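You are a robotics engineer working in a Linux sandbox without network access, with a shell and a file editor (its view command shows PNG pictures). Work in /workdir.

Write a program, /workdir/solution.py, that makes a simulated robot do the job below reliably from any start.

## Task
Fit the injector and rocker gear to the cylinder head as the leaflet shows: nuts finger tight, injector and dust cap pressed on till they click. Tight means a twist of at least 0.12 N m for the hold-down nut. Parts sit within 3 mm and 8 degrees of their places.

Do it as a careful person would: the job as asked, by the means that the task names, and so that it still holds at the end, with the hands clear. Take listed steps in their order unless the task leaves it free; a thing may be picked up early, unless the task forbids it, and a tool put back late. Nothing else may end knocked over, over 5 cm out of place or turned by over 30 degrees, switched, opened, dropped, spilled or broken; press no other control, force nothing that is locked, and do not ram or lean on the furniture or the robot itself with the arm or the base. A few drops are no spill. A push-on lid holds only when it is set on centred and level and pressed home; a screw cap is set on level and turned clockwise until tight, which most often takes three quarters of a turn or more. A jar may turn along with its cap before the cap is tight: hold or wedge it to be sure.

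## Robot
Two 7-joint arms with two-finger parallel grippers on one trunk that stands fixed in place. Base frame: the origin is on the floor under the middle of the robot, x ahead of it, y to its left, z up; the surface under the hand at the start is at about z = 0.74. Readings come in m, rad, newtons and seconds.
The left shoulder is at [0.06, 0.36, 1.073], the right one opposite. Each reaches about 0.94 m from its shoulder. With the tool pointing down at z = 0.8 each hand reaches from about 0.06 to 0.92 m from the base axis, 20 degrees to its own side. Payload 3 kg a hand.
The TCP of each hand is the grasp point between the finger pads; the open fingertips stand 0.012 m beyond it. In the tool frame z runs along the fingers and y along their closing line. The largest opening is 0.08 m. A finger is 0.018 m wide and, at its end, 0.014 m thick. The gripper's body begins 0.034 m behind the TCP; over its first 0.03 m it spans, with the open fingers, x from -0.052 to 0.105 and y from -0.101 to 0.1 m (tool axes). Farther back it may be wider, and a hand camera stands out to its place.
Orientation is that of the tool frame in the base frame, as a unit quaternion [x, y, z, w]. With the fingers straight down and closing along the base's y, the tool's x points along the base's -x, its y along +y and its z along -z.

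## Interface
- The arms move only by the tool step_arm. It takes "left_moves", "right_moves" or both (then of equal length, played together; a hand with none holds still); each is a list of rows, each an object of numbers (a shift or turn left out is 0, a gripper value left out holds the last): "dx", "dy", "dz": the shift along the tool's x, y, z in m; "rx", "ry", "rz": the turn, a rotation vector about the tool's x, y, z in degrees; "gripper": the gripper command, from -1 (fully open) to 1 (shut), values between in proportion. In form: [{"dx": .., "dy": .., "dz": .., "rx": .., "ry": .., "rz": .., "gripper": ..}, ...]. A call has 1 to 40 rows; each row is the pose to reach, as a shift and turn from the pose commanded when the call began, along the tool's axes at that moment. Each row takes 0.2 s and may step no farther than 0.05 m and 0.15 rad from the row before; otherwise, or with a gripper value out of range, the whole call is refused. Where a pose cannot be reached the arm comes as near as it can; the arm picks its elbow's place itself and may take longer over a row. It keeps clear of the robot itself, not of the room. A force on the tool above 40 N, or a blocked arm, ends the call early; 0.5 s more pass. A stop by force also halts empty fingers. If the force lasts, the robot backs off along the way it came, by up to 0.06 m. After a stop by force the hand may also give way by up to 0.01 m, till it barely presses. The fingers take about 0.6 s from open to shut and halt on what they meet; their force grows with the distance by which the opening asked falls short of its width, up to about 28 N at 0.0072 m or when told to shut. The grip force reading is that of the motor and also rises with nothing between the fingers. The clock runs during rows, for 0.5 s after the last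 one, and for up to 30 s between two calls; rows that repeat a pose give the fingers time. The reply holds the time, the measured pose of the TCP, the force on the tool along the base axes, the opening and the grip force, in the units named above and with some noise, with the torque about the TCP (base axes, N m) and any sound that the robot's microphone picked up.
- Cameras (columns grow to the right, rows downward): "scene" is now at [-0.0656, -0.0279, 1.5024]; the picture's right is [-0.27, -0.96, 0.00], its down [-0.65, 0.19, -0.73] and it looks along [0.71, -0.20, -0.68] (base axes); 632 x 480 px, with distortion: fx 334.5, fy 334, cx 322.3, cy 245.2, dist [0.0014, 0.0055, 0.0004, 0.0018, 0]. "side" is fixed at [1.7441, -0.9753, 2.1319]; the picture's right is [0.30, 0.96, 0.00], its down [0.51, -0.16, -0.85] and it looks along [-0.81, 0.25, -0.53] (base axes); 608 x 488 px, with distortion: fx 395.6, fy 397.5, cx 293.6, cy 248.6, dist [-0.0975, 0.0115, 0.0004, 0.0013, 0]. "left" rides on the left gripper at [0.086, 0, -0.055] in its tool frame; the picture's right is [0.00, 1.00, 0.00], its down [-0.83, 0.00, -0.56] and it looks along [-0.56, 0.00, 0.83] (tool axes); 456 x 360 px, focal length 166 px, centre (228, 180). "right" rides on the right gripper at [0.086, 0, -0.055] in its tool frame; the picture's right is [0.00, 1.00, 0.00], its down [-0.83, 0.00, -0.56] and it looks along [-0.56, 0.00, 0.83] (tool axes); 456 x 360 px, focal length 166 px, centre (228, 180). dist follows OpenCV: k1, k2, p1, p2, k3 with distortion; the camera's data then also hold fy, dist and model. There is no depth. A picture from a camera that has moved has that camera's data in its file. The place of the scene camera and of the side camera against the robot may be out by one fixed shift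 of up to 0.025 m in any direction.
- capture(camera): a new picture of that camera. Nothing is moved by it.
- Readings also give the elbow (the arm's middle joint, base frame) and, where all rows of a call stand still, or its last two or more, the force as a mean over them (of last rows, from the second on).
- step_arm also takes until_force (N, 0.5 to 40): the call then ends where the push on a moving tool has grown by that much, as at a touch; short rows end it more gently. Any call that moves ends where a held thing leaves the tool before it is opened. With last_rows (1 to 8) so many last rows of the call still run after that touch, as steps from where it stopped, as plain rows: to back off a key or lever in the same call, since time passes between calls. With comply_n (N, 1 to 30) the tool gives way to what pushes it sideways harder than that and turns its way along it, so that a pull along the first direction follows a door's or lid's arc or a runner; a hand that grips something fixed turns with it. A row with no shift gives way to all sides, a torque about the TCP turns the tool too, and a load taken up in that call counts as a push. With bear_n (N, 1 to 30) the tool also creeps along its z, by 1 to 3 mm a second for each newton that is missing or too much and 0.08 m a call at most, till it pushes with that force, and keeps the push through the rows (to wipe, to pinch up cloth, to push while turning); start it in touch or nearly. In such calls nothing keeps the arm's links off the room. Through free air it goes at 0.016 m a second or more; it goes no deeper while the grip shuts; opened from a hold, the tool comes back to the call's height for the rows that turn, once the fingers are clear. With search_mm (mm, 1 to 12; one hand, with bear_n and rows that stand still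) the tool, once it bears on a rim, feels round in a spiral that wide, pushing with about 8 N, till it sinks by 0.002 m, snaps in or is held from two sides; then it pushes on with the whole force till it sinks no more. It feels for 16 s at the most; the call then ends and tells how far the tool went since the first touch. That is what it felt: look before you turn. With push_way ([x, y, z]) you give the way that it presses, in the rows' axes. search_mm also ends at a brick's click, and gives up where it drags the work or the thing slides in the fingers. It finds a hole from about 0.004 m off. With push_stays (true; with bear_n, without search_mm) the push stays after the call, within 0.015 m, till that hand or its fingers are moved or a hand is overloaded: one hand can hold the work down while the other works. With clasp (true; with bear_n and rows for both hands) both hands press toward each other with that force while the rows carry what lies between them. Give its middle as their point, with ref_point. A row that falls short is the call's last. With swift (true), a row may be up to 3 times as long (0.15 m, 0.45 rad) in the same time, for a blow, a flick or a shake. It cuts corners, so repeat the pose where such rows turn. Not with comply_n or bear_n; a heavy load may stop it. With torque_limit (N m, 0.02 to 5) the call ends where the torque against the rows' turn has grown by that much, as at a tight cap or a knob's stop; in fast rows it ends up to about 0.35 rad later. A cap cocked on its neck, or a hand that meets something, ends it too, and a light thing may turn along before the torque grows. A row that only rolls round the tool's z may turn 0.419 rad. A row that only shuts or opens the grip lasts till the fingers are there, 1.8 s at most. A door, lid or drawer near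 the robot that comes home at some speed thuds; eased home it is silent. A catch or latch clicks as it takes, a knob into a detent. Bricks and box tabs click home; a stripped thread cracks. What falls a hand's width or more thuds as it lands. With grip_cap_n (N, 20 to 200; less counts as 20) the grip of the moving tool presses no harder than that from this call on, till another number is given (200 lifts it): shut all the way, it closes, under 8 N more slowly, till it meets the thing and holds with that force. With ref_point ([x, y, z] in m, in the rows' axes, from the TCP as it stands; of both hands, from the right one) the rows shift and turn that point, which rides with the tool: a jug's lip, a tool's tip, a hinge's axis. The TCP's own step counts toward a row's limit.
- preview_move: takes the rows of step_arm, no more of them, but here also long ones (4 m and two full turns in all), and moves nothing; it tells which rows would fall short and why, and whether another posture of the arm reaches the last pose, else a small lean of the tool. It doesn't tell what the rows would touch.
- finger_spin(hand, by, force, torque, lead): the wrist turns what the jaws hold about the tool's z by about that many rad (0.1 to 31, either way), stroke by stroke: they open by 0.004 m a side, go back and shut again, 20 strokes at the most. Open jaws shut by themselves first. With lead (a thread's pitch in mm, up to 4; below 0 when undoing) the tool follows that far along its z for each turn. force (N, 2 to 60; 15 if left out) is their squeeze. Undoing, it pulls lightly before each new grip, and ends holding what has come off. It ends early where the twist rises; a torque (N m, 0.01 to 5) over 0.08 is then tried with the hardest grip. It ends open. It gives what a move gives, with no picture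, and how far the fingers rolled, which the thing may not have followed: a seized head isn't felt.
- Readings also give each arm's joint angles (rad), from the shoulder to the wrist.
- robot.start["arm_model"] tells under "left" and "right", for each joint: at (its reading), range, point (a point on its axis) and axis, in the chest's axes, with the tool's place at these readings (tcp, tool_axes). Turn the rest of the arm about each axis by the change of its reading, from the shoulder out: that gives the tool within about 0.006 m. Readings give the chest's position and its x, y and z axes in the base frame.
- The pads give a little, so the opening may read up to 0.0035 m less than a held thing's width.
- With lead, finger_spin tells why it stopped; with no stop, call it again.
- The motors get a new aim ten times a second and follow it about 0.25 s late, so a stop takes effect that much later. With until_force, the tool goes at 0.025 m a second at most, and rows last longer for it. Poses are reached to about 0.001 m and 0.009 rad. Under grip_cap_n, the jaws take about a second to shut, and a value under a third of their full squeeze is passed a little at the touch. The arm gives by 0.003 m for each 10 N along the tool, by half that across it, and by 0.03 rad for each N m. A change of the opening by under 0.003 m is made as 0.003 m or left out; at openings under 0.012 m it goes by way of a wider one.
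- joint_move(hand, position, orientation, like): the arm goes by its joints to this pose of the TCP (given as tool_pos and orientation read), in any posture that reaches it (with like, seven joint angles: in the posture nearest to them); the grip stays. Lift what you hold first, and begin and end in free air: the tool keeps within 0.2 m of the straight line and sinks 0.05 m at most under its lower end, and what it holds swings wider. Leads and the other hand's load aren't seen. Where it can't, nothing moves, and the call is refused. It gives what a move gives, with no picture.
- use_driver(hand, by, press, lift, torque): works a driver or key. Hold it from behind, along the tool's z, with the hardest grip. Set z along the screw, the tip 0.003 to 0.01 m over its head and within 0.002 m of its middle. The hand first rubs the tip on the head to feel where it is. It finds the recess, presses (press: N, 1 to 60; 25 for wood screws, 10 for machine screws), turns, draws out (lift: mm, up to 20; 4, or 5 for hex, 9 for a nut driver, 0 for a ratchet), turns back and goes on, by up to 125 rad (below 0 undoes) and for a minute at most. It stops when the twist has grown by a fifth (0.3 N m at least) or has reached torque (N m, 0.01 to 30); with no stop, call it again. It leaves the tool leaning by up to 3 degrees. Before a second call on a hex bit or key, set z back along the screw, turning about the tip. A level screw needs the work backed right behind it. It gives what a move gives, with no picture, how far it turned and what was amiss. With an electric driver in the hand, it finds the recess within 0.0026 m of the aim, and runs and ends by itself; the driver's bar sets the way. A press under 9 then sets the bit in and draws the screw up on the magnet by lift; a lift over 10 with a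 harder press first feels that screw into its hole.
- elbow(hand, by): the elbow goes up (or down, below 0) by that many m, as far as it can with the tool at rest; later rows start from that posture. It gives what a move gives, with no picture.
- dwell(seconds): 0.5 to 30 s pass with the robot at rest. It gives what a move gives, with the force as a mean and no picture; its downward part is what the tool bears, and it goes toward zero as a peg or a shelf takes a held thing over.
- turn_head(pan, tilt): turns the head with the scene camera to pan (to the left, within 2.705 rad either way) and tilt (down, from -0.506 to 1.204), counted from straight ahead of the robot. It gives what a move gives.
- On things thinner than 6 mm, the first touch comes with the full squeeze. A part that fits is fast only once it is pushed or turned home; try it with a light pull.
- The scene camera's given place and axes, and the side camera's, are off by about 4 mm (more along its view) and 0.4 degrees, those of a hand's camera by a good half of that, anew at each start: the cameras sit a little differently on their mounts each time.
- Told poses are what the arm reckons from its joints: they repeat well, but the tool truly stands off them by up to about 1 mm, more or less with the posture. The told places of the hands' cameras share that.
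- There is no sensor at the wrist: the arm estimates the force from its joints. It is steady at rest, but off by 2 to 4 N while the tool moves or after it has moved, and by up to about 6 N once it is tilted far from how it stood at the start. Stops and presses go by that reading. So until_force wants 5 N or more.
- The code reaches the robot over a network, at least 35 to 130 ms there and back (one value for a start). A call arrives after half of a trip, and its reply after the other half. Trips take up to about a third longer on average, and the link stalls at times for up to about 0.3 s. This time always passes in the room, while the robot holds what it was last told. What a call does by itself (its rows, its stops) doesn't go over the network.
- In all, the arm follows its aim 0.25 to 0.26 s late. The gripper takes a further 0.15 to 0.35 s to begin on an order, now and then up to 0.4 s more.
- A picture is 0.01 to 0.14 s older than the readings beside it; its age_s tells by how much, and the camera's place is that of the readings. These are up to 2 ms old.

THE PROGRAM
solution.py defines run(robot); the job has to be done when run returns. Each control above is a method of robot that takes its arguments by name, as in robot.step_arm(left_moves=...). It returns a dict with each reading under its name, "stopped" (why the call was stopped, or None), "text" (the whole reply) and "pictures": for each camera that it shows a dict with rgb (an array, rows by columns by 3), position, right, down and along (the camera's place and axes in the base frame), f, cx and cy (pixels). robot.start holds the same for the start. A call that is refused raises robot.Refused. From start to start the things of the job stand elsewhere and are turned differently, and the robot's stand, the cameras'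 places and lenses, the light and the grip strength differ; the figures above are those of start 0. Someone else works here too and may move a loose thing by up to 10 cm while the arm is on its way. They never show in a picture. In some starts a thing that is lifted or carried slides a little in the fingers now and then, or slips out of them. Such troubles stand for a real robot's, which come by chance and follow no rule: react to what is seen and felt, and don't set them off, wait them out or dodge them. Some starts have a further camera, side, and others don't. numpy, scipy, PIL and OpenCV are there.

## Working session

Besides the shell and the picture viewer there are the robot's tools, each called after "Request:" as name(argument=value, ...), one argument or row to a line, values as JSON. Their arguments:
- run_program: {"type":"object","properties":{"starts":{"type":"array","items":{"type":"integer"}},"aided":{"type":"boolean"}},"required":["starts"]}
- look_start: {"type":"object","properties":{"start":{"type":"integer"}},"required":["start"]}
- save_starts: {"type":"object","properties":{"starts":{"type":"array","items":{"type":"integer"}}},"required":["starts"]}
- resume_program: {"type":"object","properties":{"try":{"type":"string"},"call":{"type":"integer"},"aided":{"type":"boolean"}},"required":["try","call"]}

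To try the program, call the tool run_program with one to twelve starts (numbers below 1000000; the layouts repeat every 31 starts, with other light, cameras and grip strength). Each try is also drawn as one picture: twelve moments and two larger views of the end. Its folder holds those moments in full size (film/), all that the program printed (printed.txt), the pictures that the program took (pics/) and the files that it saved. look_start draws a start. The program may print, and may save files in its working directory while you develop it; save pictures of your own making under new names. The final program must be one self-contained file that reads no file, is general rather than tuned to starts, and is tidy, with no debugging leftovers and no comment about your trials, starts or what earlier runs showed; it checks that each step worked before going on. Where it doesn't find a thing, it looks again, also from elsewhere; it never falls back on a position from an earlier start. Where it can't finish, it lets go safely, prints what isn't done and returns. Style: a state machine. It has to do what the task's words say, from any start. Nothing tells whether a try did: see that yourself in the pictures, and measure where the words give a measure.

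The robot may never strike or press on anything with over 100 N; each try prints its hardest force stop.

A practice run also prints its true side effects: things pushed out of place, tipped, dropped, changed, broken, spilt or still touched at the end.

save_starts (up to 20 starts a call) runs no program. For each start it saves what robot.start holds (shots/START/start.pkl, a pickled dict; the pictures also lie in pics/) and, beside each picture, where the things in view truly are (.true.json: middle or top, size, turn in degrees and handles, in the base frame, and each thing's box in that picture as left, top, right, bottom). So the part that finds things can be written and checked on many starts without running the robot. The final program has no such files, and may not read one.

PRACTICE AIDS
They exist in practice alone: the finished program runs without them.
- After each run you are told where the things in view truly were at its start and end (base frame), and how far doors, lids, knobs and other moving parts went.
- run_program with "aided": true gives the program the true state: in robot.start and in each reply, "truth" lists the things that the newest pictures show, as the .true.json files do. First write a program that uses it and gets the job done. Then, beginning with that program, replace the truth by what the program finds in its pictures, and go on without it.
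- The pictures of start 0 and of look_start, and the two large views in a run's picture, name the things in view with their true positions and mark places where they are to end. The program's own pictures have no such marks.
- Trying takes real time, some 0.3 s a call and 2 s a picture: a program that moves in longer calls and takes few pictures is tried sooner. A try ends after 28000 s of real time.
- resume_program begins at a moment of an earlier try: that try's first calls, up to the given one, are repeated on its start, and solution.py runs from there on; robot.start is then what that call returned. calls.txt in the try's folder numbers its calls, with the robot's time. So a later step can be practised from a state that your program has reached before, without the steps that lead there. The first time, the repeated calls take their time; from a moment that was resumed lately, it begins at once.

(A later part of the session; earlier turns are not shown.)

```bash
cd /workdir && cat src/60_job.py
```

```text
# ---------------------------------------------------------------- the job

SURVEY_SPOTS = {"left": ((0.47, 0.36), (0.76, 0.36), (0.76, 0.12), (0.47, 0.12)),
                "right": ((0.47, -0.62), (0.76, -0.62), (0.76, -0.38), (0.47, -0.38), (0.47, -0.13), (0.76, -0.13))}
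SURE, FAIR, FAINT = 0.75, 0.55, 0.4  # the support of a fit, as a share of the camera's clarity
MOST_SETBACKS, MOST_PICKS = 12, 16  # for each step


class Job:
    """A state machine: each state is a method that returns the next one, or raises a Setback.

    While a part is in a hand, held is its pose in the tool's frame; local is the head's pose as last seen.
    Shunned are the tool poses of the picks tried for this step, barren the points where a pick found nothing."""

    def __init__(self, robot):
        self.link = Link(robot)
        self.arms = [Arm(self.link, name) for name in ("left", "right")]
        self.bench = Bench()
        self.views, self.shunned, self.barren, self.stranded = [], [], [], []
        self.surveys = self.setbacks = 0
        self.plan = self.held = self.local = None
        self.rolled, self.tight = 0.0, False

    def run(self):
        state = self.survey
        while state:
            try:
                state = state()
            except (Setback, ValueError, cv2.error) as setback:
                print(f"Setback: {setback}.")
                state = self.after_setback(state, getattr(setback, "resume", None))
        if self.bench.steps:
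            print("Not done:", ", ".join(step.name for step in self.bench.steps))

    def after_setback(self, state, resume):
        self.setbacks += 1
        if self.setbacks > MOST_SETBACKS + 3:
            return None
        if state in (self.give_up, self.finish) or self.setbacks > MOST_SETBACKS:
            return self.give_up
        return resume or (state if state in (self.tighten, self.release, self.check) else self.recover)

    @property
    def step(self):
        return self.bench.steps[0]

    @property
    def arm(self):
        return self.plan.arm

    @property
    def part(self):
        return self.plan.part

    # Getting about

    def travel(self, arm, goal, opening=None):
        """Takes one arm to the goal, once the other is out of its way."""
        for other in self.arms:
            if other is not arm and not other.is_at(other.rest, 0.03):
                self.fly(other, other.rest)
        if arm.is_wound_up() and gap(arm.aim, goal) > 0.1:
            self.fly(arm, arm.rest)
            arm.unwind()
        self.fly(arm, goal, opening)

    def fly(self, arm, goal, opening=None):
        if self.held is not None and arm is self.arm:
            relief, load = self.bench.airspace(self.part), carry(self.held, self.part.kind.skin)
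        else:
            relief, load = self.bench.airspace(), NO_LOAD
        arm.move(*route(arm, goal, relief, max(opening or 0, arm.opening), load), opening=opening)

    def look_from(self, arm, tool, opening=WIDEST):
        """A view from that pose, or from the nearest one that is free and in reach."""
        relief, outward = self.bench.airspace(), unit((tool[:3, 3] - arm.shoulder) * (1, 1, 0))
        for distance in sorted(np.arange(-0.4, 0.2, 0.01), key=abs):
            free = shift(*distance * outward) @ tool
            free = raised(free, max(relief.shortfall(arm, free, opening, NO_LOAD), 0))
            if arm.strain(free) < 5:
                self.travel(arm, free, opening)
                return arm.look()
        raise Setback(f"the {arm.name} arm has no place to look from")

    # Finding things

    def survey(self):
        """Looks over the whole table, each time from other sides."""
        heading = (0, 40, -40)[self.surveys % 3] * DEG
        self.surveys += 1
        self.views = [self.look_from(arm, shift(x, y, TABLE + 0.31) @ spin(z=heading) @ DOWN)
                      for arm in self.arms for x, y in SURVEY_SPOTS[arm.name]]
        calibrated = all(arm.head is not None for arm in self.arms)
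        if not calibrated:
            self.bench.find_head(self.views)
        if not calibrated or self.step.kind is INJECTOR:
            self.bench.find_fixtures(self.views)
        return self.find_parts if calibrated else self.calibrate

    def calibrate(self):
        """Learns from views of the head how each camera sits on its hand."""
        centre = carry(self.bench.head, (0.01, 0, 0))
        for arm in self.arms[::-1]:
            bearing = np.arctan2(*(centre - arm.shoulder)[1::-1])
            for turn, lean, height in ((85, 0, 0.27), (0, 0, 0.26), (0, -25, 0.3), (-85, 0, 0.27), (-140, 0, 0.33)):
                tool = pose(centre + height * UP) @ spin(z=bearing + arm.side * turn * DEG) @ spin(y=lean * DEG) @ DOWN
                self.views.append(self.look_from(arm, tool @ shift(x=0.04 * bool(lean))))
            head, support = calibrated_head(self.bench.head, [view for view in self.views if view.mount is arm.mount])
            if support < 0.25:
                raise Setback(f"the {arm.name} camera does not see the head clearly")
            arm.head, arm.clarity = head, support
        self.bench.head = self.arms[1].head
        self.bench.find_fixtures(self.views)
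        return self.find_parts

    def find_parts(self):
        """Follows up the leads in the survey, until each part that is needed has been seen close up."""
        bench = self.bench
        if INJECTOR in bench.missing():
            standing = Part(INJECTOR, raised(bench.fixtures[TUBE], 12 * MM))
            fit = Scene(self.views, standing.middle, bench.bodies()).follow(standing)
            if fit.support > FAINT * min(arm.clarity for arm in self.arms):
                bench.add(standing)
        for kinds in LOOKALIKES:
            if bench.missing() & set(kinds):
                self.follow_up(bench.leads(self.views, kinds), kinds)
        if not bench.missing():
            self.surveys = 0
        elif self.surveys < 3:
            return self.survey
        elif self.step.kind not in [part.kind for part in bench.parts]:
            self.setbacks += 3
            raise Setback(f"no {self.step.kind.name} was found")
        return self.choose

    def follow_up(self, points, kinds):
        """Examines the points in turn. Doubtful finds count only if no better ones turn up."""
        bench, finds = self.bench, []
        for point in points:
            if not bench.is_taken(point):
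                finds.append(self.examine(point, kinds))
                if finds[-1][0] > SURE:
                    bench.add(finds[-1][1])
            if not bench.missing() & set(kinds):
                return
        for certainty, part in sorted(finds, key=by_cost, reverse=True):
            if certainty > FAIR and all(np.linalg.norm(part.middle - point) > 0.015 for point in self.barren):
                bench.add(part)

    def examine(self, point, kinds):
        """Looks closely at a point, once more if in doubt. Tells how certain it is of a part there, and the part."""
        bench, radius, best = self.bench, max(kind.size.max() for kind in kinds) / 2, (0, None)
        for _ in range(2):
            relief, bodies = bench.airspace(), nearby(bench.bodies(), point, 0.25)
            options = [(*vantages(arm, point, radius, relief, bodies), arm) for arm in self.arms]
            _, tools, arm = min(options, key=lambda option: option[0] + 2 * option[2].is_at(option[2].rest, 0.03))
            views = [self.look_from(arm, tool) for tool in tools]
            kind, fit = Scene(views, point, bodies).recognise(kinds) if views else (None, None)
            if kind not in bench.missing():
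                break
            certainty, part = fit.support / arm.clarity, Part(kind, fit.frame)
            best = max(best, (certainty, part), key=by_cost)
            if not FAINT < certainty < SURE or np.linalg.norm(part.middle - point) < 5 * MM:
                break
            point = part.middle
        return best

    def find_again(self):
        """Forgets where the planned part was, and looks for it on whatever lies below that place."""
        bench, kind, point = self.bench, self.part.kind, self.part.middle
        bench.parts = [part for part in bench.parts if part is not self.part]
        point[2] = min(point[2], Relief(bench.bodies()).heights(point[None], 3)[0] + kind.size[2] / 2)
        self.follow_up([point], lookalikes(kind))
        return self.survey if kind in bench.missing() else self.choose

    # Picking a part up

    def choose(self):
        """Chooses the part, the arm and the grip for the next step."""
        if not self.bench.steps:
            return self.finish
        if len(self.shunned) >= MOST_PICKS:
            raise Setback(f"the {self.step.name} was tried too often", self.give_up)
        parts = [part for part in self.bench.parts if part.kind is self.step.kind]
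        if not parts:
            return self.survey
        plan = self.plan_for_injector(*parts) if self.step.kind is INJECTOR else self.plan_for(parts)
        if not plan:
            self.bench.parts = [part for part in self.bench.parts if part not in parts]
            self.setbacks += 3
            raise Setback(f"no {self.step.kind.name} can be gripped where it lies")
        self.plan = plan
        return self.inspect

    def plan_for(self, parts, arms=None):
        plan = None
        for part in parts:
            planner = Planner(arms or self.arms, part, self.step, Relief(self.bench.bodies(part)), self.shunned)
            plan = planner.best(plan.cost if plan else Planner.DEAREST) or plan
        return plan

    def plan_for_injector(self, injector):
        """Notes the parts that no hand could reach, and prefers an arm that can push them out with the injector."""
        bench = self.bench
        rakes = (Rake(self.arms, bench, part) for part in bench.parts if part.middle[0] > bench.head[0, 3] + 0.1
                 and part is not injector)
        rakes = [rake for rake in rakes if rake.is_needed()]
        self.stranded = [rake.part for rake in rakes]

        def cost_of(plan):
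            return plan.cost + 50 * sum(not rake.find_path(plan.arm, inverse(plan.grip.tool)) for rake in rakes)
        return min(filter(None, (self.plan_for([injector], [arm]) for arm in self.arms)), key=cost_of, default=None)

    def inspect(self):
        """Checks from just above it that the part lies as it did."""
        arm, part, plan = self.arm, self.part, self.plan
        self.shunned.append(plan.pick)
        views = [self.look_from(arm, plan.hover @ shift(-0.05, 0, -0.05), plan.opening)]
        self.travel(arm, plan.hover, plan.opening)
        views.append(arm.look())
        fit = Scene(views, part.middle, self.bench.bodies(part)).follow(part)
        if fit.support < FAIR * arm.clarity or gap(fit.frame, part.frame) > 6 * MM:
            raise Setback(f"the {part.kind.name} does not lie as it did", self.find_again)
        planned, part.frame = plan.pick, fit.frame
        if not is_near(planned, plan.pick, 1.5 * MM, 3 * DEG):
            if Relief(self.bench.bodies(part)).crowding(arm, raised(plan.pick, 1 * MM), plan.opening) == np.inf:
                raise Setback(f"the fingers have too little room at the {part.kind.name}", self.choose)
        return self.pick

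    def pick(self):
        arm, part, plan = self.arm, self.part, self.plan
        arm.settle(plan.hover)
        if not arm.feel(plan.pick, 12):
            raise Setback(f"the fingers met something on their way to the {part.kind.name}", self.find_again)
        self.held = inverse(arm.tool) @ plan.pick @ inverse(plan.grip.tool)
        arm.grip(0)
        if arm.opening < 2 * MM:
            self.barren.append(part.middle)
        self.check_grip()
        in_tube = part.kind is INJECTOR and lean_of(part.frame) < 0.5
        arm.move(pose(0.1 * part.frame[:3, 2] if in_tube else 0.03 * UP) @ arm.aim, step=0.015)
        self.see_held(arm.look())
        return self.carry_on()

    def carry_on(self):
        """The state that follows once the part is in the hand."""
        if not self.plan.to_seat:
            return self.set_down
        return self.push_out if self.stranded else self.align

    def is_holding(self):
        if self.held is None:
            return False
        excess = self.arm.opening - self.plan.grip.width
        leeway = 3 * MM if self.plan.to_seat else 6 * MM
        return -1 * MM - leeway < excess < leeway and self.arm.reading("grasp_force") > 8

    def check_grip(self):
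        if not self.is_holding():
            raise Setback(f"the {self.part.kind.name} is not in the fingers")

    def see_held(self, view):
        """Measures how the part sits in the fingers, and whether it has slid in them."""
        self.check_grip()
        kind, frame = self.part.kind, view.tool @ self.held
        pivot = view.tool @ shift(z=FINGERTIP - self.plan.grip.depth)
        spread = (1 * MM, 1 * MM, 0.3 * MM, 0.005, 0.02 if kind.is_small else 0.05, 0.02)
        fits = [Fit(kind.shape, frame, [view], spread, (4, 3, 2, 1.5), pivot=pivot)]
        twists = (0.12, -0.12, 0.24, -0.24, 0.4, -0.4) * (abs(self.arm.opening - self.plan.grip.width) > 1.2 * MM
                                                          or not self.plan.grip.pinch.firm)
        starts = [(slide, turn, 0) for slide in (0, 3 * MM) for turn in (0, 0.1, -0.1)]
        for slide, turn, twist in starts + [(0, 0, twist) for twist in twists]:
            start = raised(pivot @ spin(0, turn, twist) @ inverse(pivot) @ frame, -slide)
            fits.append(Fit(kind.shape, start, [view], (1.5 * MM, 0.5 * MM, 2 * MM, 0.02, 0.1, 0.06 if twist else 0.02),
                            (6, 4, 3, 2, 1.5), pivot=pivot))
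        fit = max(fits, key=lambda fit: fit.support * (1.25 if fit is fits[0] else 1))
        self.held = inverse(view.tool) @ fit.frame
        self.seen = fit

    def set_down(self):
        """Puts the part on a roomy spot of the table, from where it can be gripped better."""
        self.put_at(self.plan.target)
        return self.find_again

    def put_at(self, frame):
        arm = self.arm
        self.travel(arm, raised(frame, 15 * MM) @ inverse(self.held))
        self.see_held(arm.look())
        arm.feel(raised(frame, 0.5 * MM) @ inverse(self.held))
        self.let_go(8 * MM)

    def let_go(self, spare):
        """Opens the fingers and draws them up and off the part."""
        arm, part = self.arm, self.part
        if self.held is not None:
            part.frame, self.held = arm.tool @ self.held, None
        arm.grip(max(self.plan.grip.width, arm.opening * (arm.reading("grasp_force") > 8)) + spare)
        top = carry(part.frame, part.kind.shape.corners)[:, 2].max()
        arm.move(withdrawn(arm.aim, top - arm.aim[2, 3] + 0.035), step=0.015)

    def push_out(self):
        """Pushes a stranded part with the injector to where a hand can take it."""
        arm, part = self.arm, self.stranded[0]
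        rake = Rake(self.arms, self.bench, part)
        for _ in range(12):
            stroke = rake.next_stroke(arm, self.held)
            if not stroke:
                break
            self.travel(arm, raised(stroke[0], Rake.LIFT))
            self.see_pushed(part, arm.look())
            stroke = rake.next_stroke(arm, self.held)
            if stroke:
                self.travel(arm, raised(stroke[0], Rake.LIFT))
                arm.settle(raised(stroke[0], Rake.LIFT))
                if arm.feel(stroke[0]):
                    arm.feel(stroke[1])
                    part.frame = pose((arm.tool - stroke[0])[:3, 3] * Rake.STROKE / gap(*stroke)) @ part.frame
                arm.move(raised(shift(*-4 * MM * unit((stroke[1] - stroke[0])[:3, 3])) @ arm.aim, Rake.LIFT), step=0.01)
                self.see_pushed(part, arm.look())
        self.stranded.pop(0)
        return self.carry_on()

    def see_pushed(self, part, view):
        self.see_held(view)
        bodies = self.bench.bodies(part) + [(INJECTOR.shape, view.tool @ self.held)]
        kind, fit = Scene([view], part.middle, bodies).recognise((part.kind,))
        if kind and fit.support > FAINT * self.arm.clarity:
            part.frame = fit.frame

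    # Fitting a part

    def tool_at(self, height):
        """The tool's pose that holds the part at that height above its seat."""
        return raised(self.local @ self.plan.target, height) @ inverse(self.held)

    def height(self):
        return (self.arm.tool @ self.held)[2, 3] - (self.local @ self.plan.target)[2, 3]

    def see_head(self, view, part_frame):
        """Measures where the head stands, as the arm sees it from here."""
        head, step = self.arm.head, self.step
        others = self.bench.bodies(self.part, self.local)[1:] + [(step.kind.shape, part_frame)]
        self.local = Fit(HEAD, head, [view], (1.5 * MM, 1.5 * MM, 0.7 * MM, 0.001, 0.001, 0.003), (3, 2, 1.5, 1.5),
                         others, pivot=pose(carry(head, step.seat[:3, 3] + step.entry * UP))).frame

    def align(self):
        """Brings the part just over its seat, and corrects by what the camera sees of both."""
        arm, step = self.arm, self.step
        self.local = arm.head
        self.travel(arm, self.tool_at(step.entry + 12 * MM))
        for _ in range(4):
            view = arm.look()
            self.see_held(view)
            self.see_head(view, view.tool @ self.held)
            goal = self.tool_at(step.entry + 4 * MM)
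            aligned = arm.is_at(goal, 1.2 * MM)
            arm.settle(goal)
            if aligned:
                break
        return self.insert

    def insert(self):
        """Lowers the part onto its counterpart, feeling for the hole where it catches."""
        arm, step = self.arm, self.step
        self.link.snaps = 0
        lowest = step.rest - 2 * MM * (bool(step.finish) or not step.rest)
        for reach in (0, 3, 5):
            if reach:
                arm.bear(10, 3, search_mm=reach)
            arm.feel(raised(arm.aim, min(lowest - self.height(), 0)))
            self.check_grip()
            if self.height() < step.rest + np.clip(step.entry / 8, 2.5 * MM, 6 * MM):
                return {"press": self.press, "tighten": self.run_down, None: self.release}[step.finish]
        raise Setback(f"the {step.name} does not go on")

    def press(self):
        for _ in range(2):
            self.arm.bear(30, 15)
            if self.link.snaps:
                return self.release
        raise Setback(f"the {self.step.name} did not click")

    def run_down(self):
        """Leaves the nut to its stud."""
        self.part.frame = raised(self.local @ self.plan.target, min(self.height(), self.step.rest))
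        self.held, self.rolled = None, 0.0
        return self.tighten

    def tighten(self):
        """Turns the nut a few turns at a time, with the tool over its axis, until the twist is there.

        Weak fingers ride over a tight nut's corners, so less twist is asked once it must have run down."""
        arm, part, lowest = self.arm, self.part, (self.local @ self.plan.target)[2, 3]
        for _ in range(7):
            over_nut = arm.eased(part.frame @ SPINNING.contact) @ inverse(SPINNING.contact) @ SPINNING.tool
            if self.rolled or not arm.is_at(over_nut, 3 * MM):
                if arm.opening < SPINNING.width + 6 * MM:
                    arm.grip(SPINNING.width + 10 * MM)
                arm.settle(over_nut)
            rolled, self.tight = arm.twirl(12, float(np.interp(self.rolled, (40, 60), (0.2, 0.14))))
            self.rolled += rolled
            part.frame[2, 3] = max(part.frame[2, 3] - rolled / (2 * np.pi) * THREAD_PITCH, lowest)
            if self.tight:
                break
        return self.release

    def release(self):
        self.let_go(10 * MM if self.step.kind is NUT else 6 * MM)
        return self.check

    def check(self):
        """Looks whether the part sits in its place."""
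        step, view = self.step, self.arm.look()
        self.see_head(view, self.local @ self.plan.target)
        seat = self.local @ self.plan.target
        others, spread = self.bench.bodies(self.part, self.local), (0.5 * MM, 0.5 * MM, 3 * MM, 0.02, 0.02, 0.3)
        fits = [Fit(step.kind.shape, raised(seat, height * MM) @ spin(z=turn), [view], spread, (4, 3, 2, 1.5), others,
                    pivot=seat) for height, turn in ((0, 0), (4, 0), (8, 0), (14, 0), (3, 0.25), (3, -0.25))]
        fit = max(fits, key=lambda fit: fit.support * (1.2 if fit is fits[0] else 1))
        self.seen = fit
        if fit.support < FAINT * self.arm.clarity:
            raise Setback(f"the {step.name} is not on the head", self.find_again)
        turned = 0 if step.finish else abs(yaw_of(inverse(seat) @ fit.frame))
        if (gap(fit.frame, seat) > 3.5 * MM or max(lean_of(fit.frame), turned) > 6 * DEG) and step.finish != "press":
            self.part.frame = pose((*seat[:2, 3], fit.frame[2, 3]), seat[:3, :3]) if step.finish else fit.frame
            raise Setback(f"the {step.name} does not sit right", self.tighten if step.finish else self.choose)
        if step.finish == "tighten" and not self.tight:
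            raise Setback(f"the {step.name} is not tight", self.tighten)
        self.bench.parts.remove(self.part)
        self.bench.seated.append((self.bench.steps.pop(0), self.plan.target))
        self.shunned, self.stranded, self.setbacks = [], [], 0
        return self.choose

    # Ending, well or otherwise

    def recover(self):
        """Goes on from what is now in the hand."""
        if self.is_holding():
            return self.carry_on()
        if self.held is not None:
            self.let_go(8 * MM)
            return self.find_again
        return self.choose if all(arm.head is not None for arm in self.arms) else self.survey

    def give_up(self):
        """Puts back what is in the hand."""
        if self.is_holding():
            self.put_at(self.plan.origin)
        self.held = None
        return self.finish

    def finish(self):
        for arm in self.arms:
            self.travel(arm, arm.rest)


def run(robot):
    Job(robot).run()
```

```bash
cd /workdir && cat src/00_head.py src/10_geometry.py src/20_parts.py
```

```text
"""Fits the injector and the rocker gear to the cylinder head, in the order of the leaflet."""
import copy
import functools
import itertools

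import cv2
import numpy as np
from scipy.optimize import linprog
from scipy.spatial.transform import Rotation


# ---------------------------------------------------------------- rigid motions

MM = 0.001
DEG = np.pi / 180
UP = np.array([0.0, 0.0, 1.0])


def pose(position=(0, 0, 0), turn=(0, 0, 0)):
    """A 4 x 4 pose from a position and a rotation vector or matrix."""
    result = np.eye(4)
    result[:3, :3] = turn if np.ndim(turn) == 2 else cv2.Rodrigues(np.array(turn, float))[0]
    result[:3, 3] = position
    return result


def shift(x=0.0, y=0.0, z=0.0):
    return pose((x, y, z))


def spin(x=0.0, y=0.0, z=0.0):
    return pose(turn=(x, y, z))


def inverse(frame):
    return pose(-frame[:3, :3].T @ frame[:3, 3], frame[:3, :3].T)


def carry(frame, points):
    return np.asarray(points) @ frame[:3, :3].T + frame[:3, 3]


def turn_of(frame):
    return Rotation.from_matrix(frame[:3, :3]).as_rotvec()


def yaw_of(frame):
    return np.arctan2(frame[1, 0] - frame[0, 1], frame[0, 0] + frame[1, 1])


def lean_of(frame):
    return np.arccos(np.clip(frame[2, 2], -1, 1))


def nudged(frame, step):
    """The frame shifted by step[:3] and turned about its own origin by step[3:], in outer axes."""
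    return pose(frame[:3, 3] + step[:3], spin(*step[3:6])[:3, :3] @ frame[:3, :3])


def swing(start, end):
    """The shortest rotation vector that takes one unit vector to another."""
    axis = np.cross(start, end)
    size = np.linalg.norm(axis)
    if size < 1e-9:
        return np.zeros(3) if np.dot(start, end) > 0 else np.array([np.pi, 0, 0])
    return axis / size * np.arctan2(size, np.dot(start, end))


def wrap(angle, period=2 * np.pi):
    return (angle + period / 2) % period - period / 2


def unit(vectors):
    return vectors / np.maximum(np.linalg.norm(vectors, axis=-1, keepdims=True), 1e-12)


def raised(frame, height):
    return shift(z=height) @ frame


def withdrawn(tool, distance):
    """The tool drawn back as steeply as what lies between its fingers allows."""
    return shift(*distance * unit(UP - tool[:3, 1] * tool[2, 1])) @ tool


def gap(first, second):
    """The distance between the origins of two poses."""
    return np.linalg.norm(first[:3, 3] - second[:3, 3])


def angle_between(first, second):
    return np.linalg.norm(turn_of(inverse(first) @ second))


def is_near(first, second, distance, angle):
    return gap(first, second) < distance and angle_between(first, second) < angle


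def by_cost(option):
    return option[0]


# ---------------------------------------------------------------- shapes

ALONG_Y = spin(x=np.pi / 2)
ALONG_X = pose(turn=np.array([[0.0, 0, 1], [1, 0, 0], [0, 1, 0]]))


def circle(radius, x=0.0, y=0.0, corners=32):
    angles = np.arange(corners) * 2 * np.pi / corners
    return np.c_[x + radius * np.cos(angles), y + radius * np.sin(angles)]


def oblong(x0, x1, y0, y1, radius=0.0):
    if not radius:
        return np.array([(x0, y0), (x1, y0), (x1, y1), (x0, y1)], float)
    centres = [(x1 - radius, y1 - radius), (x0 + radius, y1 - radius),
               (x0 + radius, y0 + radius), (x1 - radius, y0 + radius)]
    angles = np.linspace(0, np.pi / 2, 6)
    return np.array([(x + radius * np.cos(a + k * np.pi / 2), y + radius * np.sin(a + k * np.pi / 2))
                     for k, (x, y) in enumerate(centres) for a in angles])


class Solid:
    """A convex prism, given in millimetres by its anticlockwise outline and two heights."""

    def __init__(self, outline, z0, z1, place=np.eye(4)):
        outline = np.asarray(outline, float)
        count = len(outline)
        sides = unit(np.roll(outline, -1, 0) - outline)
        self.low = carry(place, np.c_[outline, np.full(count, z0)]) * MM
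        self.high = carry(place, np.c_[outline, np.full(count, z1)]) * MM
        self.axis = place[:3, 2]
        self.sides = np.c_[sides[:, 1], -sides[:, 0], np.zeros(count)] @ place[:3, :3].T
        self.normals = np.vstack([self.sides, self.axis, -self.axis])
        self.offsets = (self.normals * np.vstack([self.low, self.high[:1], self.low[:1]])).sum(1)
        self.corners = np.vstack([self.low, self.high])
        self.centre = self.corners.mean(0)
        self.radius = np.linalg.norm(self.corners - self.centre, axis=1).max()

    def distance(self, points):
        """A lower bound of the distance to the solid; below zero inside it."""
        return (points @ self.normals.T - self.offsets).max(1)

    def hides(self, eye, points, skin):
        """Which points lie behind the solid, grown by skin, as seen from the eye."""
        rays = points - eye
        hidden = np.zeros(len(points), bool)
        off_axis = np.linalg.norm(np.cross(unit(rays), self.centre - eye), axis=1)
        near = np.flatnonzero(off_axis < self.radius + 2 * abs(skin))
        if len(near):
            rate = rays[near] @ self.normals.T
            rate[np.abs(rate) < 1e-12] = 1e-12
            crossing = (self.offsets + skin - self.normals @ eye) / rate
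            enter = np.where(rate < 0, crossing, 0).max(1)
            leave = np.where(rate > 0, crossing, 1).min(1)
            hidden[near] = np.maximum(enter, 0) < np.minimum(leave, 1)
        return hidden

    def top(self, places):
        """The height of the upper surface over each of the places (x, y)."""
        upward = self.normals[:, 2] > 0.02
        normals = self.normals[upward]
        heights = (self.offsets[upward] - places @ normals[:, :2].T) / normals[:, 2]
        return np.clip(heights.min(-1), self.corners[:, 2].min(), self.corners[:, 2].max())

    def moved(self, frame):
        twin = copy.copy(self)
        twin.corners, twin.normals = carry(frame, self.corners), self.normals @ frame[:3, :3].T
        twin.offsets = self.offsets + twin.normals @ frame[:3, 3]
        return twin

    def skin(self, spacing):
        """Points all over the surface."""
        def steps(length):
            return np.linspace(0, 1, int(np.linalg.norm(length, axis=-1).max() / spacing) + 2)[:, None]
        ring = np.vstack([a + steps(b - a)[:-1] * (b - a) for a, b in zip(self.low, np.roll(self.low, -1, 0))])
        rise, spokes = self.high[0] - self.low[0], ring - self.low.mean(0)
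        walls = (ring + steps(rise)[:, None] * rise).reshape(-1, 3)
        floor = (ring - steps(spokes)[1:, None] * spokes).reshape(-1, 3)
        points = np.vstack([walls, floor, floor + rise])
        return points[np.unique(np.round(points / spacing * 1.5), axis=0, return_index=True)[1]]

    def edges(self):
        """Each edge as its two ends and the normals of the two faces that meet there."""
        count = len(self.low)
        for k in range(count):
            after = (k + 1) % count
            yield self.low[k], self.low[after], self.sides[k], -self.axis
            yield self.high[k], self.high[after], self.sides[k], self.axis
            yield self.low[k], self.high[k], self.sides[k - 1], self.sides[k]


def box(x0, x1, y0, y1, z0, z1, radius=0.0):
    return Solid(oblong(x0, x1, y0, y1, radius), z0, z1)


def rod(diameter, z0, z1, x=0.0, y=0.0, place=np.eye(4), corners=32):
    return Solid(circle(diameter / 2, x, y, corners), z0, z1, place)


def rim(diameter, z, x=0.0, y=0.0, facing=1.0):
    """The edges of a round hole in a level face."""
    ring = np.c_[circle(diameter / 2, x, y, 24), np.full(24, z)] * MM
    return [(ring[k - 1], ring[k], facing * UP, facing * UP) for k in range(24)]


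class Shape:
    """A rigid body: its solids, and points strewn along the edges that a camera can see.

    Hulls are solids whose edges do not show, and guards are room that the hands keep out of."""

    def __init__(self, solids, rims=(), hulls=(), spacing=1.5 * MM, guards=()):
        self.solids, self.guards = list(solids) + list(hulls), list(guards)
        self.holes = [np.array([edge[0] for edge in edges]) for edges in rims]
        edges = [edge for solid in solids for edge in solid.edges()] + [e for r in rims for e in r]
        start, end, first, second = (np.array(column) for column in zip(*edges))
        lengths = np.linalg.norm(end - start, axis=1)
        counts = self.share_out(lengths, spacing)
        which = np.repeat(np.arange(len(edges)), counts)
        along = np.concatenate([(np.arange(n) + 0.5) / n for n in counts])
        points = start[which] + (end - start)[which] * along[:, None]
        first, second = first[which], second[which]
        keep = self.exposed(points, first, second)
        self.points, self.first, self.second = points[keep], first[keep], second[keep]
        self.tangents = unit(end - start)[which][keep]
        self.lengths = (lengths / counts)[which][keep]
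        bend = (self.first * self.second).sum(1)
        self.sharp = (bend < 0.9) | (bend > 1 - 1e-9)
        self.corners = np.vstack([solid.corners for solid in solids])
        self.middle = (self.corners.min(0) + self.corners.max(0)) / 2

    @staticmethod
    def share_out(lengths, spacing):
        return np.maximum(np.round(lengths / spacing), 1).astype(int)

    def exposed(self, points, first, second):
        """Drops points that are buried in a solid or lie where two faces run on flush."""
        def inside(direction):
            return self.distance(points + 0.2 * MM * direction) < -0.02 * MM
        crease = np.abs((first * second).sum(1)) < 0.9
        one, other, both = inside(first - second), inside(second - first), inside(first + second)
        return ~np.where(crease, (one & other) | ((one | other) & ~both), both)

    def skin(self, spacing):
        """Points all over the surface, but for the mouths of the holes."""
        points = np.vstack([solid.skin(spacing) for solid in self.solids])
        for ring in self.holes:
            points = points[np.linalg.norm(points - ring.mean(0), axis=1) > np.ptp(ring[:, 0]) / 2 + 0.5 * MM]
        return points

    def distance(self, points):
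        return np.min([solid.distance(points) for solid in self.solids], axis=0)

    def hides(self, eye, points, skin):
        hidden = np.zeros(len(points), bool)
        for solid in self.solids:
            hidden[~hidden] = solid.hides(eye, points[~hidden], skin)
        return hidden

    def seen_from(self, eye):
        """The indices of the edge points that show, and which of them are on an outline."""
        to_eye = unit(eye - self.points)
        one, other = (to_eye * self.first).sum(1), (to_eye * self.second).sum(1)
        outline = one * other < 0
        shown = np.flatnonzero(outline | (self.sharp & (one > 0.05) & (other > 0.05)))
        shown = shown[~self.hides(eye, self.points[shown], -0.25 * MM)]
        return shown, outline[shown]



# ---------------------------------------------------------------- the work

TABLE = 0.74
BOARD = 8 * MM
DOWN = spin(y=np.pi)
VALVES = ((14, 34), (-38, 34), (38, -34), (-14, -34))


def head_shape():
    """The cylinder head; its origin is on the table under the injector bore."""
    solids = [box(-90, 110, -76, 76, 94, 104.2, 17.8), box(-92, 112, -108, 108, 0, 8.5),
              rod(32, 102, 124), box(60, 93, -54, 54, 102, 121),
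              rod(24.3, 102, 142.3, -66), rod(9.5, 142.3, 169, -66)]
    hulls = [box(-89, 109, -75, 75, 8, 94, 18)]
    for y in (34, -34):
        solids.append(rod(8.9, 121, 200, 76, y))
    for x, y in VALVES:
        solids += [rod(28.5, 144.7, 147.7, x, y), rod(7.2, 147.7, 157.5, x, y)]
        hulls.append(rod(28, 102, 144.7, x, y, corners=12))
    rims = [rim(18.6, 124), rim(14.5, 104.2, -70, 56), rim(14.5, 104.2, -70, -56)]
    guards = [box(-90, 110, -76, 76, 0, 104), box(-25, 70, -82, 82, 0, 80),
              box(-64, -36, -104, 104, 0, 32), box(56, 84, -104, 104, 0, 32)]
    return Shape(solids, rims, hulls, 2.5 * MM, guards)


def rocker_shape(length):
    arm = [(-length - 7, 17.1), (-10, 10.7), (-10, 22), (-length - 1, 23.4), (-length - 7, 21.7)]
    tail = [(10, 10.7), (42, 14.8), (42, 20.6), (10, 22)]
    return Shape([box(-11.6, 11.6, -14, 14, 0, 23, 2), rod(17, -16.2, 16.2, 0, 12.4, ALONG_Y),
                  Solid(arm, -7.5, 7.5, ALONG_Y), Solid(tail, -7.5, 7.5, ALONG_Y),
                  rod(8, 6, 30, 35), rod(12.6, 20.6, 26.4, 35), rod(12, 7.5, 11.5, -length)],
                 [rim(10.6, 23), rim(10.6, 0, facing=-1)], [rod(7, 11.5, 18, -length, corners=8)])


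def board_shape(half_x, half_y, *solids):
    return Shape([box(-half_x, half_x, -half_y, half_y, 0, 8), *solids], spacing=4 * MM)


def marks_of(board):
    """The label and the rim of a board, which look much like the edges of a part."""
    x, y, _ = board.corners.max(0) / MM
    return Shape([box(-x, 14 - x, -31, 31, 7, 8), box(-x, 1 - x, -y, y, 0, 8), box(x - 1, x, -y, y, 0, 8),
                  box(-x, x, -y, 1 - y, 0, 8), box(-x, x, y - 1, y, 0, 8)], spacing=0.1)


def table_edges():
    """Short strips along the edges of the table, in the head's frame."""
    return ([box(x - 8, x + 8, y, y + 100, -5, 0) for x in (-390, 428) for y in range(-600, 600, 100)]
            + [box(x, x + 100, y - 11, y + 11, -5, 0) for x in range(-390, 400, 100) for y in (-610, 610)])


class Pinch:
    """A way to hold a part: the point between the pads, the jaws' heading and the part's width.

    A pinch that is not firm serves only to move the part to a better place, and one that rights it can
    stand it up again. Twist is the angle from which the shutting jaws still draw the part square."""

    def __init__(self, x, z, width, heading=0.0, cost=0.0, y=0.0, twist=60, firm=True, rights=False):
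        self.frame = shift(x * MM, y * MM, z * MM) @ spin(z=heading * DEG)
        self.width, self.cost, self.twist, self.firm, self.rights = width * MM, cost, twist * DEG, firm, rights


def rocker_pinches(*along_arm):
    return ([Pinch(0, 10, 32.4, twist=0)] + [Pinch(x, 15, 15, cost=0.5 + abs(x) / 25) for x in (25, *along_arm)]
            + [Pinch(0, 10, 35, heading, 3, twist=0, firm=False) for heading in (42, -42)]
            + [Pinch(0, 12, 23.2, 90, 3, y, twist=0, firm=False, rights=True) for y in (12.8, -12.8)])


class Kind:
    """A sort of part. It looks the same after a turn by period; a period of 0 means round."""

    def __init__(self, name, shape, period, pinches, rolls=(0, 90, -90, 180)):
        self.name, self.shape, self.period, self.pinches = name, shape, period, pinches
        self.rolls = np.array(rolls) * DEG
        self.turns = np.array([spin(z=turn) for turn in np.arange(0, 2 * np.pi - 1e-6, period or 15 * DEG)])
        self.skin = shape.skin(4 * MM)
        self.centre = np.average([solid.centre for solid in shape.solids], 0,
                                 [np.ptp(solid.corners, axis=0).prod() for solid in shape.solids])
        self.size = np.ptp(shape.corners, axis=0)
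        self.is_small = self.size.max() < 0.03
        self.reaches = (3, 2) if self.is_small else (6, 4, 3, 2)


class Part:
    """A loose part and where it was last seen."""

    def __init__(self, kind, frame):
        self.kind, self.frame = kind, frame

    @property
    def middle(self):
        return carry(self.frame, self.kind.shape.middle)


HEAD = head_shape()
TUBE = Shape([rod(27, 8, 96)])
INJECTOR_BOARD = board_shape(95, 100)
ROCKER_BOARD = board_shape(100, 115, box(-49, -35, 64, 80, 8, 15.5), box(-25, -11, 0, 16, 8, 15.5),
                           rod(8, 8, 18, 45, 72), rod(8, 8, 18, 45, 8))
BOARDS = (INJECTOR_BOARD, ROCKER_BOARD)
MARKS = {HEAD: Shape(table_edges(), hulls=HEAD.solids, spacing=0.1), **{board: marks_of(board) for board in BOARDS}}
LEAFLET = Shape([Solid([(0, 0), (193, 0), (152, 265), (149, 265)], -210, 210, ALONG_Y)], spacing=6 * MM)
INJECTOR = Kind("injector", Shape([rod(7, 0, 15), rod(18, 15, 84.9), rod(26, 84.9, 102.3),
                                   rod(19.3, 102.3, 146), rod(11.8, 146, 158)]),
                0, [Pinch(0, 125, 19.2, twist=0), Pinch(0, 136, 19.2, cost=1, twist=0)], rolls=(90,))
CLAMP = Kind("clamp", Shape([rod(34.8, 0, 11.3), rod(25.8, 0, 11.3, -66), box(-56, -12, -8.5, 8.5, 0.5, 10.5)],
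                            [rim(d, z, x, facing=side) for d, x in ((21, 0), (11, -66))
                             for z, side in ((11.3, 1), (0, -1))]),
             2 * np.pi, [Pinch(-35, 7, 17)]
             + [Pinch(x, 7, width, heading, 2, twist=0)
                for x, width in ((0, 34.8), (-66, 25.8)) for heading in range(0, 180, 30)], rolls=(0,))
NUT = Kind("nut", Shape([rod(19.4, 0, 2.7), rod(17.3, 2.7, 12.6, corners=6)],
                        [rim(10.2, 12.6), rim(10.2, 0, facing=-1)], spacing=MM),
           np.pi / 3, [Pinch(0, 7.5, 15, twist=30, rights=True),
                       Pinch(0, 4, 19.4, cost=2, twist=30, firm=False, rights=True)])
BRIDGE = Kind("bridge", Shape([box(-34, 34, -7.5, 7.5, 0, 11.2, 5.5), rod(14, 11.2, 14.2)],
                              [rim(8.5, 0, x, facing=-1) for x in (26, -26)]),
              np.pi, [Pinch(x, 7, 15, cost=abs(x) / 25) for x in (0, 10, -10, 20, -20)]
              + [Pinch(0, 7, 68, 90, 3, twist=0, rights=True)])
PEDESTAL = Kind("pedestal", Shape([box(-51.3, 51.3, -16.1, 16.1, 0, 38.5), box(-50.2, 50.2, 14.3, 16.5, 38.5, 42.9),
                                   box(-50.2, 50.2, -16.5, -14.3, 38.5, 42.9)],
                                  [rim(10.9, z, x, facing=side) for x in (33.8, -33.8)
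                                   for z, side in ((38.5, 1), (0, -1))]),
                np.pi, [Pinch(x, 34, 33, cost=abs(x) / 8) for x in (0, 10, -10, 18, -18)])
LONG_ROCKER = Kind("long rocker", rocker_shape(88), 2 * np.pi, rocker_pinches(-25, -50, -75))
SHORT_ROCKER = Kind("short rocker", rocker_shape(64), 2 * np.pi, rocker_pinches(-25, -50))
CAP = Kind("dust cap", Shape([rod(17.5, 0, 14.5)], [rim(12, 0, facing=-1)], spacing=MM),
           0, [Pinch(0, 7.5, 17.5, twist=0, rights=True)])


class Step:
    """One picture of the leaflet: a part, its seat on the head and how it is made fast.

    The part meets its counterpart at entry above the seat, and the hand lowers it freely to rest above it.
    The hand may be pitched against the part by so many degrees."""

    def __init__(self, name, kind, seat, entry, rest=0.0, finish=None, heading=0.0, pitch=25):
        self.name, self.kind, self.finish, self.pitch = name, kind, finish, pitch * DEG
        self.seat = shift(*np.array(seat) * MM) @ spin(z=heading)
        self.entry, self.rest = entry * MM, rest * MM


STEPS = (
    Step("injector", INJECTOR, (0, 0, 40), 84, 2, "press", pitch=50),
    Step("clamp", CLAMP, (0, 0, 142), 56, 4),
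    Step("clamp nut", NUT, (-66, 0, 154), 15, 8.5, "tighten", pitch=5),
    Step("left bridge", BRIDGE, (-12, 34, 153), 5),
    Step("right bridge", BRIDGE, (12, -34, 153), 5),
    Step("pedestal", PEDESTAL, (76, 0, 121.5), 79, 6, heading=np.pi / 2),
    Step("long rocker", LONG_ROCKER, (76, 34, 160.5), 40),
    Step("short rocker", SHORT_ROCKER, (76, -34, 160.5), 40),
    Step("left rocker nut", NUT, (76, 34, 184), 16, 8.5, "tighten", pitch=5),
    Step("right rocker nut", NUT, (76, -34, 184), 16, 8.5, "tighten", pitch=5),
    Step("dust cap", CAP, (0, 0, 186), 12, 2, "press"),
)
```

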